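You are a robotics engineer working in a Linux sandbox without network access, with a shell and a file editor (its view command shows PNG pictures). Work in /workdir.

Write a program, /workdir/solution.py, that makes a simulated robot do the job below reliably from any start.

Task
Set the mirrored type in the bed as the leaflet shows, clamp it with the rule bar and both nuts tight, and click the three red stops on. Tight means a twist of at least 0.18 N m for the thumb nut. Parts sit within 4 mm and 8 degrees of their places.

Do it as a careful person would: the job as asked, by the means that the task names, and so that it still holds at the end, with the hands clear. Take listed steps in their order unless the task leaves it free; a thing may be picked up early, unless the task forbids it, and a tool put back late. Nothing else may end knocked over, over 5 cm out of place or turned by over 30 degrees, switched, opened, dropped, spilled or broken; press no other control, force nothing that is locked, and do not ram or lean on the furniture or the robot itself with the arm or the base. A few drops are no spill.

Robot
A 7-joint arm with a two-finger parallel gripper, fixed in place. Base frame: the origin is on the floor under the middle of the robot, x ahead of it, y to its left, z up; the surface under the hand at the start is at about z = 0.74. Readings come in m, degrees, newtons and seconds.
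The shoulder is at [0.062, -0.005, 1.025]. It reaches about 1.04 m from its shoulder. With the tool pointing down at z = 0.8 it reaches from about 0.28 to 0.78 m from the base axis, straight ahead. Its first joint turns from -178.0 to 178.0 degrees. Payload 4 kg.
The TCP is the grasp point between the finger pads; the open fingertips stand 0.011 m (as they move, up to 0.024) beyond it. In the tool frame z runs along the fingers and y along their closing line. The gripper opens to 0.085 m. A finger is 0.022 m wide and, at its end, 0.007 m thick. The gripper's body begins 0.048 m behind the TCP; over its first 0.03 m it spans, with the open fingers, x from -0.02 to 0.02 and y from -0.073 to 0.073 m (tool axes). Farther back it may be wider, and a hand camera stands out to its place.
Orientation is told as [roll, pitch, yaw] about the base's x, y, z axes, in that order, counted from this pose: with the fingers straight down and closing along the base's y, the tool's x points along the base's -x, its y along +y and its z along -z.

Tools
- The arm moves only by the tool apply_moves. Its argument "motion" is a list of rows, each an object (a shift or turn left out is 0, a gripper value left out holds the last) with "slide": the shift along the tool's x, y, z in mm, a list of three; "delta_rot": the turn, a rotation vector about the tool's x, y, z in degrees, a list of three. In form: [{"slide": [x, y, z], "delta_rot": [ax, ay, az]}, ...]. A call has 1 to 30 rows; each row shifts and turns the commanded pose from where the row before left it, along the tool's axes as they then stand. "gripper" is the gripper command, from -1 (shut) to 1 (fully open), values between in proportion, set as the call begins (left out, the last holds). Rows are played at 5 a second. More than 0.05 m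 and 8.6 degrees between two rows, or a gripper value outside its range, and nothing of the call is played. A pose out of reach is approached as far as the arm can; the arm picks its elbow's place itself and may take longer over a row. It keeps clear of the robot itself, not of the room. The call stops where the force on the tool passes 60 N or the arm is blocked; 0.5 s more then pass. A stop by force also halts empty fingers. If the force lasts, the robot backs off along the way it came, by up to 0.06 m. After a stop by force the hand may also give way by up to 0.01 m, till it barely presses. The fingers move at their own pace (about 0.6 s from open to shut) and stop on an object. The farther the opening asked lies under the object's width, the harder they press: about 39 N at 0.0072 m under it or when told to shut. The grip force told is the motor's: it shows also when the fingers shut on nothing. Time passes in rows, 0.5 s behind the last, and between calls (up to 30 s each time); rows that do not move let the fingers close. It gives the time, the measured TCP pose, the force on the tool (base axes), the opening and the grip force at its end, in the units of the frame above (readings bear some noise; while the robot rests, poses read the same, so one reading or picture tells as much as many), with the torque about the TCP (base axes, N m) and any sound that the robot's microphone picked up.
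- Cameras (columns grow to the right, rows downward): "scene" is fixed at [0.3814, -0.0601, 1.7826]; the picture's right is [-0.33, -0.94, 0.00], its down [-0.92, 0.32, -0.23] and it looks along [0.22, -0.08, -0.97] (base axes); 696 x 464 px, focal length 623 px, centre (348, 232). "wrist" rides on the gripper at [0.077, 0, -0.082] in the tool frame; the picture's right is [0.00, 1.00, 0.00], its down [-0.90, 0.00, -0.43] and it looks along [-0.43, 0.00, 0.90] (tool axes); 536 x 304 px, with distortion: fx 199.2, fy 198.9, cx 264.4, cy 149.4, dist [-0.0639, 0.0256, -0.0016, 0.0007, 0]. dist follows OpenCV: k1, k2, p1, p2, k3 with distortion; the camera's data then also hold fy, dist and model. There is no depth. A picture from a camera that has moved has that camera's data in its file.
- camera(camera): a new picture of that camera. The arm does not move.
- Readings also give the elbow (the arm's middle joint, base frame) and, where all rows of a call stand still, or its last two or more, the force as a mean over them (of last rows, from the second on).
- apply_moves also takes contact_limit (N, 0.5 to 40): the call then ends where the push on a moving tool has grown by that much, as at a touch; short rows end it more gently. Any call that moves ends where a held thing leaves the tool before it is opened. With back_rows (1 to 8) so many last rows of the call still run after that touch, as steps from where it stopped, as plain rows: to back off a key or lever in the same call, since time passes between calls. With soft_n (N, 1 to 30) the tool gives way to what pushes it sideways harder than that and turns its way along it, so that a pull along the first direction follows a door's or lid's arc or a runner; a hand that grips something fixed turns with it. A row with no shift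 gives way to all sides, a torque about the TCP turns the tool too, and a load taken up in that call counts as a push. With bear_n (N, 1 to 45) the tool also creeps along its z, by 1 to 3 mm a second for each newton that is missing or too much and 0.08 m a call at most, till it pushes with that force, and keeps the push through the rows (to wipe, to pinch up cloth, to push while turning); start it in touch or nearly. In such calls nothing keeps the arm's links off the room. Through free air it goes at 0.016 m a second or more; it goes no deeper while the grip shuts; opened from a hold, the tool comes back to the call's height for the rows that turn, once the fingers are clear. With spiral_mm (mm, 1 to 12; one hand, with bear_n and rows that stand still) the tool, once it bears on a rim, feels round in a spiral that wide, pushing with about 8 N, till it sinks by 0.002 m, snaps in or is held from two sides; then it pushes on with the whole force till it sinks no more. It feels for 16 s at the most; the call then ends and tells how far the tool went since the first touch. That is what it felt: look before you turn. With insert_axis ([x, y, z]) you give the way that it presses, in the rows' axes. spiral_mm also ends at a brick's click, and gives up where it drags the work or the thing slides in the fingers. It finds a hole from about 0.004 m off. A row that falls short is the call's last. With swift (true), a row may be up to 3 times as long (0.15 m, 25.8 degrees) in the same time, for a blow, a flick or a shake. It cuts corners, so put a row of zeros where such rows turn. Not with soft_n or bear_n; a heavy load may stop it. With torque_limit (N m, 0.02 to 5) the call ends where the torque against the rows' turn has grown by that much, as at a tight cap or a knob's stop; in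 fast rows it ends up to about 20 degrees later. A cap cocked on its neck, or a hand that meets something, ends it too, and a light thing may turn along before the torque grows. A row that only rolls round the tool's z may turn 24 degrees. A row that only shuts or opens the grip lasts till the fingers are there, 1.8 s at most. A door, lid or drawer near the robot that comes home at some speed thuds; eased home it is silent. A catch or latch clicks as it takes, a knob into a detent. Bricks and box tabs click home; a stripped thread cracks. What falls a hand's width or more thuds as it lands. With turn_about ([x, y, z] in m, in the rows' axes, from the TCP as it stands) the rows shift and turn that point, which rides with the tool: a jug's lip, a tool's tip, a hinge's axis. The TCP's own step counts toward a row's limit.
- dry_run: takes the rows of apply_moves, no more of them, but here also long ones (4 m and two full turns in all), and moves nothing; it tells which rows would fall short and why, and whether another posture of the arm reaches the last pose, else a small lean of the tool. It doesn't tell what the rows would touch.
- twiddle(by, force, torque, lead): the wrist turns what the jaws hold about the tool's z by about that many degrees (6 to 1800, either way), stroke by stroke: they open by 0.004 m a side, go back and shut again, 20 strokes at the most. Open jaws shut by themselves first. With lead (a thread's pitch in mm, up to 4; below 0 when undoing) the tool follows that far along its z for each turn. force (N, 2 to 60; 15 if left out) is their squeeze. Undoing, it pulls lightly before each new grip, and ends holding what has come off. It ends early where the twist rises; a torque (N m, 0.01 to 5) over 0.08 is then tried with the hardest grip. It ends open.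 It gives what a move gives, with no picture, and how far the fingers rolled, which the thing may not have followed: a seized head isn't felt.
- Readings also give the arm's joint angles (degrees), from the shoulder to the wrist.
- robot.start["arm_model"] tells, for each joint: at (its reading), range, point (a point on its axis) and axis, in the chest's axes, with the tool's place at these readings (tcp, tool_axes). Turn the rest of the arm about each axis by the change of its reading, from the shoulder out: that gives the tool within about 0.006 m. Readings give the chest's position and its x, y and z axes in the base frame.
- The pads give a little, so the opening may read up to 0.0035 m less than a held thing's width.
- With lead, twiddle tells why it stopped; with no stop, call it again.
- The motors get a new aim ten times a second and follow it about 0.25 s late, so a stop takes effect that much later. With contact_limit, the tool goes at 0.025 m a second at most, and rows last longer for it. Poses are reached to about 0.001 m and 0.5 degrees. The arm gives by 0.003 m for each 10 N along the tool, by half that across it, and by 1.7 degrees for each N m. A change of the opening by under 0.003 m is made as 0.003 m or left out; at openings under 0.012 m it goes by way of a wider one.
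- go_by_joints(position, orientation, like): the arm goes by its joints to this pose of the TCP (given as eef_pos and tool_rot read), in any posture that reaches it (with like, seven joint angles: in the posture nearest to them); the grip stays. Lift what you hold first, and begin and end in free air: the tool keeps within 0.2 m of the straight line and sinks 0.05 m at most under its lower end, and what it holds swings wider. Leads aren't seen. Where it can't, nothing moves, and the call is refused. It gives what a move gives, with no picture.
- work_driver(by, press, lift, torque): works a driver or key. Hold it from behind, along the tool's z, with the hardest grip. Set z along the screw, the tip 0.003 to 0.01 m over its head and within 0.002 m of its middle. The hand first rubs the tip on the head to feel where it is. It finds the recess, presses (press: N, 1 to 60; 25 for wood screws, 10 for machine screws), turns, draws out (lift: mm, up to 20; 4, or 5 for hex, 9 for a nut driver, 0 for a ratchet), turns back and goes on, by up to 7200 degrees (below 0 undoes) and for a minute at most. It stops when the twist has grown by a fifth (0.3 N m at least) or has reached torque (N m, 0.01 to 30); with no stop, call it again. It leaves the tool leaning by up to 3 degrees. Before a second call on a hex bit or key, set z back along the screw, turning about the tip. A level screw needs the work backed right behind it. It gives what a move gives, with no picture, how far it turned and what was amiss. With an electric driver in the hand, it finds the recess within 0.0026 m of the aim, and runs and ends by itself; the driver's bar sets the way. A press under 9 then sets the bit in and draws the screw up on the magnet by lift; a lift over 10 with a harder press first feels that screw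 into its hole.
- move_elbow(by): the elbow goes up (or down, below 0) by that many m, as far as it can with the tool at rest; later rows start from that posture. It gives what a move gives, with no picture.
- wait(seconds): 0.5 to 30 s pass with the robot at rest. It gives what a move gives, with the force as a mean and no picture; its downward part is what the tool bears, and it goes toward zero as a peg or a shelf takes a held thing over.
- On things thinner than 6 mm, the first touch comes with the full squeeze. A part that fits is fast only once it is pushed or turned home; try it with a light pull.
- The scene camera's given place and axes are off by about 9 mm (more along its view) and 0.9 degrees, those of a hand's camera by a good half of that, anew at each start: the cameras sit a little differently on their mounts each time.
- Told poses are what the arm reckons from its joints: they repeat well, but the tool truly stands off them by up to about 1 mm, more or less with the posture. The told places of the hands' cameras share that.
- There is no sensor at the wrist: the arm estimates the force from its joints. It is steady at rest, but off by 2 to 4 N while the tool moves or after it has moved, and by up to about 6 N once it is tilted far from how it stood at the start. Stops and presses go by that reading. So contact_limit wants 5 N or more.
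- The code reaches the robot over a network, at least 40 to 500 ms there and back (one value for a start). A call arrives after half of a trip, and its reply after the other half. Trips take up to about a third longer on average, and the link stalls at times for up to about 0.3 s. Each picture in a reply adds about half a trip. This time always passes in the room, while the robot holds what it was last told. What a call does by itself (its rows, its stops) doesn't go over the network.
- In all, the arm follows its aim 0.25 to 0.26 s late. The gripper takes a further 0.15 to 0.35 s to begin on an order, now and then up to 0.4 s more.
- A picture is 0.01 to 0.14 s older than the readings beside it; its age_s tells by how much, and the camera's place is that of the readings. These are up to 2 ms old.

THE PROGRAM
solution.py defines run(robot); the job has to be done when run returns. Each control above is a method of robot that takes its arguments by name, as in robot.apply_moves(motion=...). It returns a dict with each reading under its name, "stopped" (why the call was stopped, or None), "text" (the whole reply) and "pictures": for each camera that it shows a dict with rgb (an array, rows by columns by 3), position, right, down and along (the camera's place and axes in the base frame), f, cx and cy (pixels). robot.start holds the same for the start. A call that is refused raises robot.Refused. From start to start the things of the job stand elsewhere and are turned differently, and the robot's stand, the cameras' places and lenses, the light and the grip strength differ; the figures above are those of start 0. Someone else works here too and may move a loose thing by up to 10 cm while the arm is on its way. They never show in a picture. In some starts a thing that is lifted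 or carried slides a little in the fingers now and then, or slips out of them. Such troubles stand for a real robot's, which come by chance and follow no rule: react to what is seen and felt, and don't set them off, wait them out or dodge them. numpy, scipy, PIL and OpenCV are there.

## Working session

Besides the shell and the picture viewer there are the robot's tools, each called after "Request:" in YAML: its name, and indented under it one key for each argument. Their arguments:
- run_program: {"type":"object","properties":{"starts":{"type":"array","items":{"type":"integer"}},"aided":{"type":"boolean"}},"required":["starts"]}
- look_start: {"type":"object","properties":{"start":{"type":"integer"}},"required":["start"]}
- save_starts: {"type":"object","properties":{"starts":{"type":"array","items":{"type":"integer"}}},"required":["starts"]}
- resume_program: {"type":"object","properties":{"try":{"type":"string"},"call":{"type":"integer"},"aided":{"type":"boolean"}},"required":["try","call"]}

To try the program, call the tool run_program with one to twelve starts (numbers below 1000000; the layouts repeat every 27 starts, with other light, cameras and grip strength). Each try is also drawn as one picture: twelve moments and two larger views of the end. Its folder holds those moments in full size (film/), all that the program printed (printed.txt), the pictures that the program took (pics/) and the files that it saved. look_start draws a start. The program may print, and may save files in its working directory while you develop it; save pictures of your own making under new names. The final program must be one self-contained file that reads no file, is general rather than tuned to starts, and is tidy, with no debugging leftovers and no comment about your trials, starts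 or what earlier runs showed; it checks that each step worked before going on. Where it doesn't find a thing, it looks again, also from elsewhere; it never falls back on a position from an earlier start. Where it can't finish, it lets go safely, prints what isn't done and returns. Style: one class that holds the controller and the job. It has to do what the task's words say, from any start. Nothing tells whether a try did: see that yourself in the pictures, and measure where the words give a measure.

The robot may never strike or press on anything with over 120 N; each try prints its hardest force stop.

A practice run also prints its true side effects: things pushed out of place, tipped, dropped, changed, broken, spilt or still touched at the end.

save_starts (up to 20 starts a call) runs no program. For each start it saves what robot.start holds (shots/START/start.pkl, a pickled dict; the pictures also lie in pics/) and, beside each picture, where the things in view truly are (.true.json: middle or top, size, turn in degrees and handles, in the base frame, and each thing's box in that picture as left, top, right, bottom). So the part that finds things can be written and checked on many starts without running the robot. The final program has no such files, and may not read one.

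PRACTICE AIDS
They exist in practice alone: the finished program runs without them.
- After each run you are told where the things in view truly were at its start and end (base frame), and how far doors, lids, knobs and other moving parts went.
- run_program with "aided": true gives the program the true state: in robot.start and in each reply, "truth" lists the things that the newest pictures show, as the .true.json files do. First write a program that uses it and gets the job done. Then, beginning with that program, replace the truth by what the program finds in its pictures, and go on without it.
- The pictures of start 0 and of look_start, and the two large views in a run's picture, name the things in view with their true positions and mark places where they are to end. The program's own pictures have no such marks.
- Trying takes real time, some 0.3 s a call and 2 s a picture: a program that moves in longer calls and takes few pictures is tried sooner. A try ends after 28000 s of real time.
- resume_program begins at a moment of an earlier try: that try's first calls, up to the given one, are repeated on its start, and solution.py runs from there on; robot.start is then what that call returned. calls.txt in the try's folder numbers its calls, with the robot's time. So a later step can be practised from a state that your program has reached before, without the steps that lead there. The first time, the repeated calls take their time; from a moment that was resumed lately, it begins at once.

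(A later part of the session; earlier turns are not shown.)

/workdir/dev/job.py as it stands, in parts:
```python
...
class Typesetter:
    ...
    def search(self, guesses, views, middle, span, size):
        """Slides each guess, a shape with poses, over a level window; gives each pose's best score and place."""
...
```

```bash
cd /workdir/runs; grep -v '^peak\|^closed\|^sits [^sft]\|^sits s[t]\|^sits .* nut\|^regrasp\|^bore\|^hover\|^put' 019_start98/dbg.txt | sed 's/np.float[0-9]*//g; s/array//; s/the twist at the wrist rose to the torque asked for/ROSE/; s/thumb/n/g' | cut -c1-200
```

```text
TRUE [('n', (0.389, 0.182, 0.774), 101.0), ('n', (0.532, 0.065, 0.774), 56.0), ('type ', (0.46, 0.123, 0.764), -39.0)]
twiddle 480 0.2 [92.33 -0.32 34.02] 336.0 ROSE None
TRUE first nut [0.2, 0.2, 0.2] 0.2 [('n', (0.389, 0.182, 0.774), 101.0), ('n', (0.532, 0.065, 0.773), 53.0), ('type ', (0.46, 0.123, 0.764), -39.0)]
twiddle 480 0.2 [-91.49   1.25  32.82] 155.0 ROSE None
TRUE second nut [0.2, 0.2, 0.2] 0.2 [('n', (0.389, 0.182, 0.773), -82.0), ('n', (0.532, 0.065, 0.773), 53.0), ('type ', (0.46, 0.123, 0.764), -39.0)]
twiddle 300 0.36 [92.47 -0.33 33.82] 30.0 ROSE None
TRUE first nut (0.36, 0.28) 0.36 [('n', (0.389, 0.182, 0.773), -82.0), ('n', (0.532, 0.065, 0.773), 53.0), ('type ', (0.461, 0.123, 0.764), -39.0)]
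twiddle 300 0.36 [-91.91   1.3   33.12] 219.0 ROSE None
TRUE second nut (0.36, 0.28) 0.36 [('n', (0.39, 0.182, 0.773), -154.0), ('n', (0.531, 0.065, 0.773), 53.0), ('type ', (0.46, 0.124, 0.764), -40.0)]
twiddle 300 0.36 [92.25 -0.38 34.42] 45.0 ROSE None
TRUE first nut (0.36, 0.28, 0.28) 0.36 [('n', (0.39, 0.182, 0.773), -154.0), ('n', (0.531, 0.065, 0.773), 53.0), ('type ', (0.461, 0.124, 0.764), -40.0)]
twiddle 300 0.36 [-92.35   0.56  34.32] 11.0 ROSE None
TRUE second nut (0.36, 0.28, 0.28) 0.36 [('n', (0.39, 0.182, 0.773), -154.0), ('n', (0.531, 0.065, 0.773), 53.0), ('type ', (0.461, 0.123, 0.764), -40.0)]
result True
twiddle 480 0.18 [92.03 -1.07 33.52] 48.0 ROSE None
TRUE first nut (0.18,) 0.18 [('n', (0.39, 0.182, 0.773), -154.0), ('n', (0.531, 0.065, 0.773), 53.0), ('type ', (0.461, 0.123, 0.764), -40.0)]
twiddle 480 0.18 [-92.3    0.34  33.82] 16.0 ROSE None
TRUE second nut (0.18,) 0.18 [('n', (0.39, 0.182, 0.773), -154.0), ('n', (0.531, 0.065, 0.773), 53.0), ('type ', (0.461, 0.123, 0.764), -40.0)]
twiddle 300 0.25 [92.93  0.05 34.32] 0.0 ROSE None
TRUE first nut (0.25,) 0.25 [('n', (0.39, 0.182, 0.773), -154.0), ('n', (0.531, 0.065, 0.773), 52.0), ('type ', (0.461, 0.123, 0.764), -40.0)]
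twiddle 300 0.25 [-92.9   -0.02  33.62] 11.0 ROSE None
TRUE second nut (0.25,) 0.25 [('n', (0.39, 0.182, 0.773), -154.0), ('n', (0.531, 0.064, 0.773), 52.0), ('type ', (0.461, 0.123, 0.764), -40.0)]
DONE tight 1192.9
held [-0.73  0.31 -1.68  1.97 -1.58 -0.2 ] stop [ 473.8 -220.4  779.2] y-120 t3 p4.2 s0.73 m0.00 n58
held [-0.05 -0.07 -0.55  0.03 -0.33 -0.  ] stop [435.4 214.6 795.3] y-40 t0 p4.0 s0.68 m0.00 n66
bed [ 0.12 -0.09  0.04 -0.    0.   -0.02] 0.49 120
lowered -0.0 [-0.21  0.07  0.01 -0.02 -0.07 -0.27] [-0.9 -0.8  4.5]
press None 2 [-2.7 -0.6  8.2] [-78.59  54.48  29.23] 14.1
press None 4 [-3.6 -1.6 11.8] [-78.64  54.7   28.83] 14.1
press None 6 [-3.2 -1.6 14.2] [-78.77  54.85  28.63] 14.1
press snap 8 [-3.9 -2.  16.5] [-78.57  54.76  27.73] 14.1
sits first stop [-0.1   0.29 -0.48  0.24 -0.08 -0.14] stop [435.8 215.4 771.1] y-40 t0 p5.1 s0.80 m0.00 n66
DONE first stop 1270.8
held [-0.6  -0.09 -1.1  -0.21 -0.19  0.43] stop [ 564.  -131.7  788. ] y140 t0 p4.0 s0.68 m0.00 n66
held [-1.2  -0.12 -1.34 -0.82 -2.31 -0.25] stop [ 561.9 -131.5  788.4] y-21 t3 p4.2 s0.70 m0.00 n64
held [-0.84 -0.16 -0.55  0.07 -1.08 -0.  ] stop [385.9  88.8 795.2] y50 t1 p3.3 s0.62 m0.00 n53
bed [-0.02  0.05  0.08 -0.   -0.    0.02] 0.61 100
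lowered -0.5 [-0.17 -0.39  0.55  0.06 -0.07 -0.04] [-1.9  2.1  1.3]
press None 2 [-2.7  0.8  3.5] [-36.39 -70.71  27.74] 14.1
press None 4 [-3.2  1.1  5.1] [-36.75 -70.75  26.14] 14.1
press None 6 [-3.8  0.8  9.3] [-36.75 -70.75  25.94] 14.1
press None 8 [-4.3  0.4 12.9] [-36.75 -70.76  25.54] 14.1
press snap 10 [-5.6 -0.2 15.4] [-36.68 -70.83  24.64] 14.1
sits second stop [-0.3  -0.09 -0.41  0.01  0.96 -0.16] stop [387.   90.4 770.9] y50 t1 p4.8 s0.76 m0.00 n66
DONE second stop 1395.6
held [-0.07 -0.01 -1.51  0.39 -1.15  0.26] stop [624.3 -41.  787.6] y-160 t1 p4.0 s0.68 m0.00 n65
held [-0.42 -0.03 -0.61  0.02 -1.18 -0.  ] stop [441.2  43.1 795.4] y50 t1 p3.8 s0.65 m0.00 n66
bed [ 0.29  0.09  0.02 -0.   -0.    0.01] 0.59 77
lowered 0.1 [-0.33 -0.14 -0.1  -0.48  0.02 -0.04] [-1.3  1.   4.2]
press None 2 [-3.3  0.4  8.4] [ 36.07 -71.5   30.34] 14.1
press None 4 [-4.1  1.2 10.3] [ 35.09 -72.19  29.24] 14.1
press None 6 [-4.9  1.8 13.3] [ 35.16 -72.13  29.04] 14.1
press snap 8 [-6.   1.3 19. ] [ 35.45 -72.16  28.04] 14.1
sits third stop [-0.27 -0.09 -0.47 -0.04  0.68 -0.25] stop [442.5  44.4 770.8] y50 t1 p4.8 s0.77 m0.00 n66
DONE third stop 1466.6
sits first stop [-0.23  0.34 -0.43  0.14  0.5   0.03] stop [436.2 215.6 771.3] y-39 t1 p5.1 s0.80 m0.00 n67
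sits second stop [-0.32  0.26 -0.58 -0.24  0.48 -0.41] stop [387.4  90.5 770.9] y50 t0 p7.6 s0.87 m0.00 n133
sits third stop [-0.57  0.06 -0.9  -0.03  0.06 -0.13] stop [442.9  44.4 770.5] y50 t0 p8.3 s0.88 m0.00 n156
```

```bash
cd /workdir/runs; echo bed; grep -h '^bed' 018_*/dbg.txt | sed 's/.*\] //' | awk '{print substr($1,1,3)}' | sort | uniq -c | tr '\n' ' '; echo; echo held; grep -h '^held' 018_*/dbg.txt | sed 's/.* s0/0/' | awk '{print substr($1,1,3)}' | sort | uniq -c| tr '\n' ' '; echo; echo sits; grep -h '^sits' 018_*/dbg.txt | sed 's/.* s0/0/' | awk '{print substr($1,1,3)}' | sort | uniq -c| tr '\n' ' '; echo; grep '^sits' 018_*/dbg.txt | grep ' s0.[34]' | cut -c1-140 | head; echo; grep -h '^lowered' 018_*/dbg.txt | awk '{print int($2+0.5)}' | sort -n | uniq -c | tr '\n' ' '; echo; grep '^held' 018_*/dbg.txt | python -c "
import sys,re,numpy as np
for l in sys.stdin:
    v=np.array(re.search(r'\[(.*?)\]',l)[1].split(),float)
    if np.linalg.norm(v[:3])>2.2 or np.linalg.norm(v[3:])>4: print(l[:150].strip())
"; grep '^sits' 018_*/dbg.txt | python -c "
import sys,re,numpy as np
for l in sys.stdin:
    v=np.array(re.search(r'\[(.*?)\]',l)[1].split(),float)
    if np.linalg.norm(v[:3])>2 or np.linalg.norm(v[3:])>3: print(l[:150].strip())
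"
```

```text
bed
      1 0.4      12 0.5      57 0.6      77 0.7      15 0.8 
held
      3 0.4      18 0.5     109 0.6      97 0.7       6 0.8 
sits
      2 0.4      25 0.5     170 0.6     213 0.7      26 0.8 
018_start100/dbg.txt:sits first nut [-0.43 -0.44  0.02  0.05  1.27  0.18] nut [553.1 -19.  773.9] y45 t1 p1.8 s0.41 m0.00 n80
018_start83/dbg.txt:sits first nut [-0.13 -0.59  0.11 -1.35  0.08 -0.4 ] nut [602.8  32.3 774.1] y-75 t1 p1.9 s0.42 m0.00 n80

    124 0      28 1       2 2       1 3       1 4       1 6       1 8       1 14 
018_start100/dbg.txt:held [-0.13 -0.24  2.35 -1.34  1.96 -0.34] G [ 396.2 -313.9  781. ] y-54 t88 p3.6 s0.64 m0.00 n65
018_start102/dbg.txt:held [-2.79  0.56 -0.13  0.94  7.24 -0.01] H [448.6 143.  779.4] y100 t8 p5.2 s0.68 m0.89 n122
018_start91/dbg.txt:held [  6.36   0.33  -1.28  -0.1  -14.33  -0.02] I [561.3 -11.3 791.6] y1 t14 p5.0 s0.69 m0.54 n106
018_start91/dbg.txt:held [-0.21  0.   -3.65 -0.62  1.02  0.25] I [598.2 200.5 784.5] y-40 t2 p4.8 s0.67 m0.60 n108
018_start91/dbg.txt:held [ 0.12 -0.65  2.39  0.12 -1.32 -0.12] bar [598.3 154.8 789.8] y-180 t2 p6.3 s0.81 m0.80 n106
018_start100/dbg.txt:sits I [-0.99  0.32 -0.06 -0.61  2.96  0.53] I [588.6  49.2 767.8] y90 t3 p5.9 s0.56 m0.73 n326
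018_start83/dbg.txt:sits star [-1.06 -0.09  0.15  0.84  2.89 -0.16] star [567.   77.3 768.1] y-90 t3 p4.4 s0.65 m0.73 n99
018_start87/dbg.txt:sits I [ 1.08  0.09 -0.15  1.12 -2.85  0.56] I [483.1 -10.  767.1] y-114 t3 p7.5 s0.66 m0.76 n308
018_start87/dbg.txt:sits first nut [-0.7  -2.19  0.48  0.8  -0.05 -0.23] nut [420.4 -54.8 773.5] y-115 t1 p5.0 s0.75 m0.37 n80
018_start87/dbg.txt:sits second nut [ 1.81 -1.72 -0.27 -0.08  0.28  0.2 ] nut [501.4 110.6 772.9] y36 t0 p4.3 s0.73 m0.41 n62
018_start90/dbg.txt:sits first nut [-0.07  2.49 -0.16  0.23 -0.56 -0.2 ] nut [417.  149.7 773.4] y-8 t1 p4.7 s0.72 m0.20 n79
018_start90/dbg.txt:sits first nut [-0.47  3.35 -0.14 -0.19 -0.56 -0.23] nut [416.7 150.6 773.4] y-8 t1 p4.6 s0.71 m0.20 n78
018_start91/dbg.txt:sits L [ 0.93  0.3   0.92 -1.6  -2.57 -0.1 ] L [508.6 -84.6 769.1] y1 t3 p7.9 s0.71 m0.83 n276
018_start93/dbg.txt:sits moon [-1.67  0.33 -0.25  1.39  4.94 -0.82] moon [517.5 172.4 767.3] y-91 t5 p6.8 s0.65 m0.84 n263
018_start93/dbg.txt:sits moon [-0.92 -0.1  -0.04  0.9   3.42 -0.64] moon [517.2 171.9 767.6] y-91 t3 p8.3 s0.71 m0.83 n308
018_start93/dbg.txt:sits first nut [-1.61 -1.27  0.06 -0.41  0.04  0.16] nut [551.5  33.8 773.6] y-75 t0 p4.0 s0.64 m0.21 n79
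018_start98/dbg.txt:sits second nut [ 2.07 -0.42 -0.2  -0.23  0.86  0.32] nut [390.2 182.7 773.3] y51 t1 p3.8 s0.66 m0.19 n66
018_start98/dbg.txt:sits second nut [ 2.71 -0.19 -0.3  -0.02  0.73  0.4 ] nut [390.4 183.3 773.2] y51 t1 p3.7 s0.65 m0.22 n62
018_start98/dbg.txt:sits second nut [ 2.61 -0.66 -0.43  0.36  0.49  0.53] nut [390.7 182.9 773.1] y51 t1 p3.7 s0.65 m0.20 n62
018_start98/dbg.txt:sits second nut [ 3.09 -0.58 -0.39  0.29  0.67 -0.08] nut [391.  183.3 773.1] y51 t1 p3.7 s0.65 m0.20 n62
```

```bash
cd /workdir; ls; wc -l dev/src/*.py; cat dev/build.py; cat dev/p.py
```

```text
dev
pics
runs
shots
solution.py
start0
  328 dev/src/a_shapes.py
   68 dev/src/b_vision.py
  194 dev/src/c_arm.py
  125 dev/src/d_see.py
  285 dev/src/e_find.py
  253 dev/src/f_hand.py
  268 dev/src/g_job.py
 1521 total
import glob
s=''.join(open(f).read() for f in sorted(glob.glob('/workdir/dev/src/*.py'))).rstrip()+'\n'
open('/workdir/dev/job.py','w').write(s.replace('X, Y, Z = np.eye(3)','from dbg import DBG, state\nX, Y, Z = np.eye(3)',1))
import sys
def rep(f,a,b):
    p='/workdir/dev/src/'+f; s=open(p).read()
    assert s.count(a)==1,(f,s.count(a),a[:60])
    open(p,'w').write(s.replace(a,b))
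```

```bash
cd /workdir/dev/src; cat g_job.py
```

```text
    # ---------------------------------------------------------------------------------------- job

    def seated(self):
        return [part for part in self.parts if part.seat is not None]

    def move_bed(self, pose):
        self.bed.pose = pose
        for part in self.seated():
            part.pose = pose @ part.seat

    def find_bed(self):
        """Finds the bed anew, with all that sits in it, after it has been moved."""
        middle = self.bed.pose[:3, 3]
        views = [view for heading in (90, 180, 270) for view in self.look_at(middle, 300, heading)]
        tilts, yaws = grid((-6, -3, 0, 3, 6), bearing(self.bed.pose[:3, 0]) + np.arange(-60, 61, 2))
        moved = Record(form=BED)
        DBG('find bed', views=views, state=state(self))
        if not views or not self.locate(moved, turn(Y, tilts) @ turn(Z, yaws), views, middle, (130, 130)):
            raise RuntimeError("the bed was lost from sight")
        self.move_bed(moved.pose)
        self.move_bed(self.fit(BED, moved.pose, views, (2, 2, 2, 2, 2, 1), screens=self.seated()).pose)

    def line_up(self, seat, height):
        """Brings the held part over its seat and looks at both; gives the tool's pose for that seat."""
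        tool = self.bed.pose @ seat @ inverse(self.grip)
        if not self.travel(shift(z=height) @ tool, [tool]) or not self.still_held():
            return None
        view = self.picture()
        if not self.see_held(view, (3, 0.3, 0.7, 0.3, 3, 0.3)):
            return None
        screens = [*self.seated(), Record(form=self.held.form, pose=view.tool @ self.grip)]
        bed = self.fit(BED, self.bed.pose, [view], (0.7, 0.7, 0.2, 0.03, 0.03, 0.2), screens=screens)
        DBG('bed', step_of(inverse(self.bed.pose) @ bed.pose), round(bed.share, 2), bed.count)
        if bed.share < 0.45:
            return self.find_bed()
        self.move_bed(between(self.bed.pose, bed.pose, 0.4))
        tool = bed.pose @ seat @ inverse(self.grip)
        room = self.clearance(tool[None], hand_boxes(self.held_width), self.things()).min()
        return tool if room > -0.3 and lean(-tool[:3, 2]) < 8 else None

    def feed_in(self, tool, slack):
        """Lowers the held part to its seat, feeling round for the opening if it meets a rim."""
        above = self.lower(tool[2, 3])
        DBG('lowered', round(above, 1), step_of(inverse(tool) @ self.tool), self.force)
        if above > slack and self.still_held():
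            self.play([{}] * 3, bear_n=9, spiral_mm=3)
            DBG('spiral', step_of(inverse(tool) @ self.tool), self.reply['stopped'])
            self.move(frame(tool[:3, :3], self.tool[:3, 3]), 1)
            if self.still_held() and slack < self.tool[2, 3] - tool[2, 3] < above - 1.5:
                self.lower(tool[2, 3])
        return self.still_held() and self.tool[2, 3] - tool[2, 3] < slack

    def insert_block(self, seat):
        """Comes down beside the block's place, goes over to the neighbour, sinks in, and closes up the row."""
        tool = self.line_up(seat, 27)
        if tool is None:
            return False
        ahead = self.bed.pose[:3, 0]
        first = seat[0, 3] + self.held.form.width / 2 > POCKET[0] / 2 - 1
        beside = frame(place=7 * Z - 3 * ahead) @ tool
        self.move(shift(z=20) @ beside)
        self.move(beside, 5, contact_limit=9)
        self.trim(beside, 0.6)
        self.nudge((1 if first else 3) * ahead)
        if not self.feed_in(tool, 1.8):
            return False
        self.nudge(1.2 * Z + (max(ahead @ (tool - self.tool)[:3, 3], 0) + 1.8) * ahead, 1)
        DBG('closed up', step_of(inverse(self.bed.pose @ seat) @ self.tool @ self.grip), self.force)
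        self.nudge(-1.2 * ahead)
        self.let_go()
        return True

    def insert_bar(self, seat):
        tool = self.line_up(seat, 28)
        if tool is None:
            return False
        self.move(shift(z=19) @ tool, 5)
        self.trim(shift(z=19) @ tool, 0.5)
        if not self.feed_in(tool, 2):
            return False
        self.see_held(self.picture(), (1, 0.3, 0.7, 0.3, 3, 0.3))
        if lean((self.tool @ self.grip)[:3, 2]) > 2:
            return False
        self.let_go()
        return True

    def twist(self, angle, torque):
        """Turns the nut between the jaws; gives how far the fingers went and the twist that stopped them."""
        self.note(self.robot.twiddle(by=float(angle), force=15, lead=float(np.copysign(PITCH, angle)), torque=torque))
        DBG('twiddle', angle, torque, step_of(inverse(self.bed.pose) @ self.tool)[:3], self.reply.get('fingers rolled'), self.reply['stopped'], self.reply.get('heard'))
        why = self.reply["stopped"] or ""
        slip = re.search(r"about ([\d.]+) N m", why)
        return abs(self.reply.get("fingers rolled", 0)), float(slip[1]) if slip else torque * ("twist" in why)

    def straddle(self, seat, angle):
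        """Brings the open jaws down round a nut on its stud, with room left to follow it through an angle."""
        nut = self.bed.pose @ seat
        height = fingertip(25) + 2 + PITCH * angle / 360
        if self.opening < 31:
            self.set_opening(37)
        self.move(nut @ shift(z=height) @ turn(Z, bearing((inverse(nut) @ self.tool)[:3, 0]) + 180) @ DOWN, 4, contact_limit=9)
        return (inverse(nut) @ self.tool)[2, 3] < height + 3

    def start_nut(self, seat):
        """Slips the nut over the stud's tip and runs it down to just over the bar, which one tight nut would tip."""
        tool = self.line_up(seat, 25)
        if tool is None:
            return False
        self.move(shift(z=14) @ tool, 5)
        self.trim(shift(z=14) @ tool, 0.6)
        if not self.feed_in(shift(z=THREAD - 1) @ tool, 3.5):
            return False
        left, angle = 360 * (THREAD - 0.3) / PITCH, 480
        for _ in range(8):
            turned, felt = self.twist(angle, 0.3)
            left -= turned
            if left < 30 or felt and left < 360:
                break
            if felt:
                left += self.twist(-120, 0.5)[0]
            angle = min(left, 720)
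            self.straddle(seat, angle)
        self.grip = inverse(self.tool) @ self.bed.pose @ seat
        self.let_go()
        return True

    def tighten(self, nut, torques):
        """Tries the torques on a nut till it holds one of them; gives the twist that it held."""
        tools = nut.pose @ turn(Z, np.arange(0, 360, 30)) @ shift(z=fingertip(25) + 3) @ DOWN
        joints, strains = self.postures(tools)
        tool = tools[(strains + abs(joints[:, 6]) / 100).argmin()]
        self.set_opening(39)
        if not self.travel(shift(z=30) @ tool, [tool]):
            return 0
        if not self.sits(nut, nut.seat, [self.picture()]):
            self.find_bed()
            return 0
        felt = 0
        for torque in torques:
            if not felt and self.straddle(nut.seat, 360):
                felt = self.twist(480 if torque <= SNUG else 300, torque)[1]
        self.nudge(30 * Z, 8)
        return felt

    def tighten_nuts(self):
        """Tightens the nuts in turn, lightly first; tells whether both hold well over the twist asked for."""
        for torques in ([SNUG] * 3, (FIRM, TIGHT), (FIRM, TIGHT, TIGHT)):
            twists = [self.tighten(nut, torques) for nut in self.nuts]
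        return min(twists) >= TIGHT

    def press(self, force):
        """Pushes down in small steps till something clicks or the force is reached, and eases off again."""
        clicked, pushed = False, 0
        while not clicked and pushed < 36 and self.force[2] < force:
            self.nudge(-2 * Z)
            clicked, pushed = any(sound in str(self.reply.get("heard")) for sound in ("snap", "click")), pushed + 2
            DBG('press', self.reply.get('heard'), pushed, self.force, step_of(inverse(self.bed.pose) @ self.tool)[:3], round(self.opening, 1))
        self.nudge(pushed * Z, 3)
        return clicked

    def click_stop(self, seat):
        """Pushes the stop onto its pin; where it jams, as on a bed that rocks, the fingertips press it home."""
        tool = self.line_up(seat, 25)
        if tool is None:
            return False
        self.move(shift(z=12) @ tool, 5)
        self.trim(shift(z=12) @ tool, 0.6)
        if not self.feed_in(tool, 3.5):
            return False
        stop, clicked = self.held, self.press(22)
        self.let_go()
        if not clicked and self.sits(stop, seat @ shift(z=1.5), [self.picture()]):
            top = self.bed.pose @ seat @ shift(z=STOP_HEIGHT + 1.5 + fingertip(0))
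            tool = frame(self.tool[:3, :3], top[:3, 3])
            self.set_opening(0)
            self.move(shift(z=4) @ tool, 5, contact_limit=9)
            self.press(38)
            self.nudge(15 * Z, 8)
            self.set_opening(30)
        return True

    def sits(self, part, seat, views):
        """Whether the views show a part in its seat."""
        pose = self.bed.pose @ seat
        others = [other for other in self.seated() if other is not part]
        fit = self.fit(part.form, pose, views, (1.5, 1.5, 1, 3, 3, 3), screens=others)
        miss = step_of(inverse(pose) @ fit.pose)
        DBG('sits', part.name, miss, fit=fit, views=views[:1] if len(views) == 1 else [], seat=pose)
        return fit.share > 0.35 and np.linalg.norm(miss[:3]) < 3 and np.linalg.norm(miss[3:]) < 5

    def install(self, part, seat, insert):
        """Takes a part to its seat, again and again till it is seen to sit there."""
        if part.seat is not None:
            return
        for _ in range(5):
            spun = self.fetch(part, seat)
            for _ in range(3):
                if not self.still_held() or insert(spun):
                    break
                self.nudge(20 * Z, 5)
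            if self.still_held():
                self.set_aside()
            elif part.pose is not None:
                if self.sits(part, spun, [self.picture()]) or self.sits(part, spun, self.inspect(part)):
                    part.seat, part.pose = spun, self.bed.pose @ spun
                    DBG('DONE', part.name, self.reply['time_s'], state=state(self))
                    return
                self.lose(part)
        raise RuntimeError(f"the {part.name} would not go into its place")

    def survey(self):
        views = self.overview()
        self.calibrate()
        sweep = self.sweep()
        self.find_surroundings(views + sweep)
        DBG('sweep', views=sweep, state=state(self))
        self.take_stock(sweep, self.board.pose[:3, 3] + (45, 0, 0), (300, 520))
        DBG('survey', self.reply['time_s'], state=state(self))

    def set_type(self):
        for y, names in ROWS.items():
            edge = POCKET[0] / 2
            for name in names:
                block, = [block for block in self.blocks if block.form is BLOCKS[name]]
                self.install(block, shift(edge - block.form.width / 2, y, -POCKET_DEPTH), self.insert_block)
                edge -= block.form.width + 0.1

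    def all_sit(self):
        """Looks the forme over from three sides; a part that is not in its seat counts as loose again."""
        views = [view for heading in (90, 180, 270) for view in self.look_at(self.bed.pose[:3, 3], 190, heading, 15)]
        bed = self.fit(BED, self.bed.pose, views, (2, 2, 0.5, 0.2, 0.2, 1), screens=self.seated())
        self.move_bed(bed.pose)
        if bed.share < 0.45:
            self.find_bed()
        amiss = [part for part in self.seated() if not self.sits(part, part.seat, views)
                 and not self.sits(part, part.seat, self.inspect(part))]
        for part in amiss:
            self.lose(part)
        return not amiss

    def work(self):
        tight = False
        try:
            if self.bed.pose is None:
                self.survey()
            self.set_type()
            if self.bar.seat is None and not self.all_sit():
                self.set_type()
            self.install(self.bar, shift(z=BAR_SEAT), self.insert_bar)
            for nut, stud in zip(self.nuts, STUDS):
                self.install(nut, shift(*stud, BAR_SEAT + BAR_THICKNESS), self.start_nut)
            tight = self.tighten_nuts() or self.tighten_nuts()
            self.all_sit()
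            DBG('DONE', 'tight', self.reply['time_s'], state=state(self))
            for stop, pin in zip(self.stops, PINS):
                self.install(stop, shift(*pin), self.click_stop)
            self.all_sit()
        except RuntimeError as trouble:
            print(f"Stopped: {trouble}.")
            if self.still_held():
                self.set_aside()
        self.move(self.raised(self.tool, 100), 30)
        undone = [f"{part.name} not in place" for part in self.loose()] + ["nuts not tight"] * (not tight)
        print("Not done: " + ", ".join(undone) if undone else "The type is set and clamped, and the stops are on.")


def run(robot):
    Typesetter(robot).work()
```

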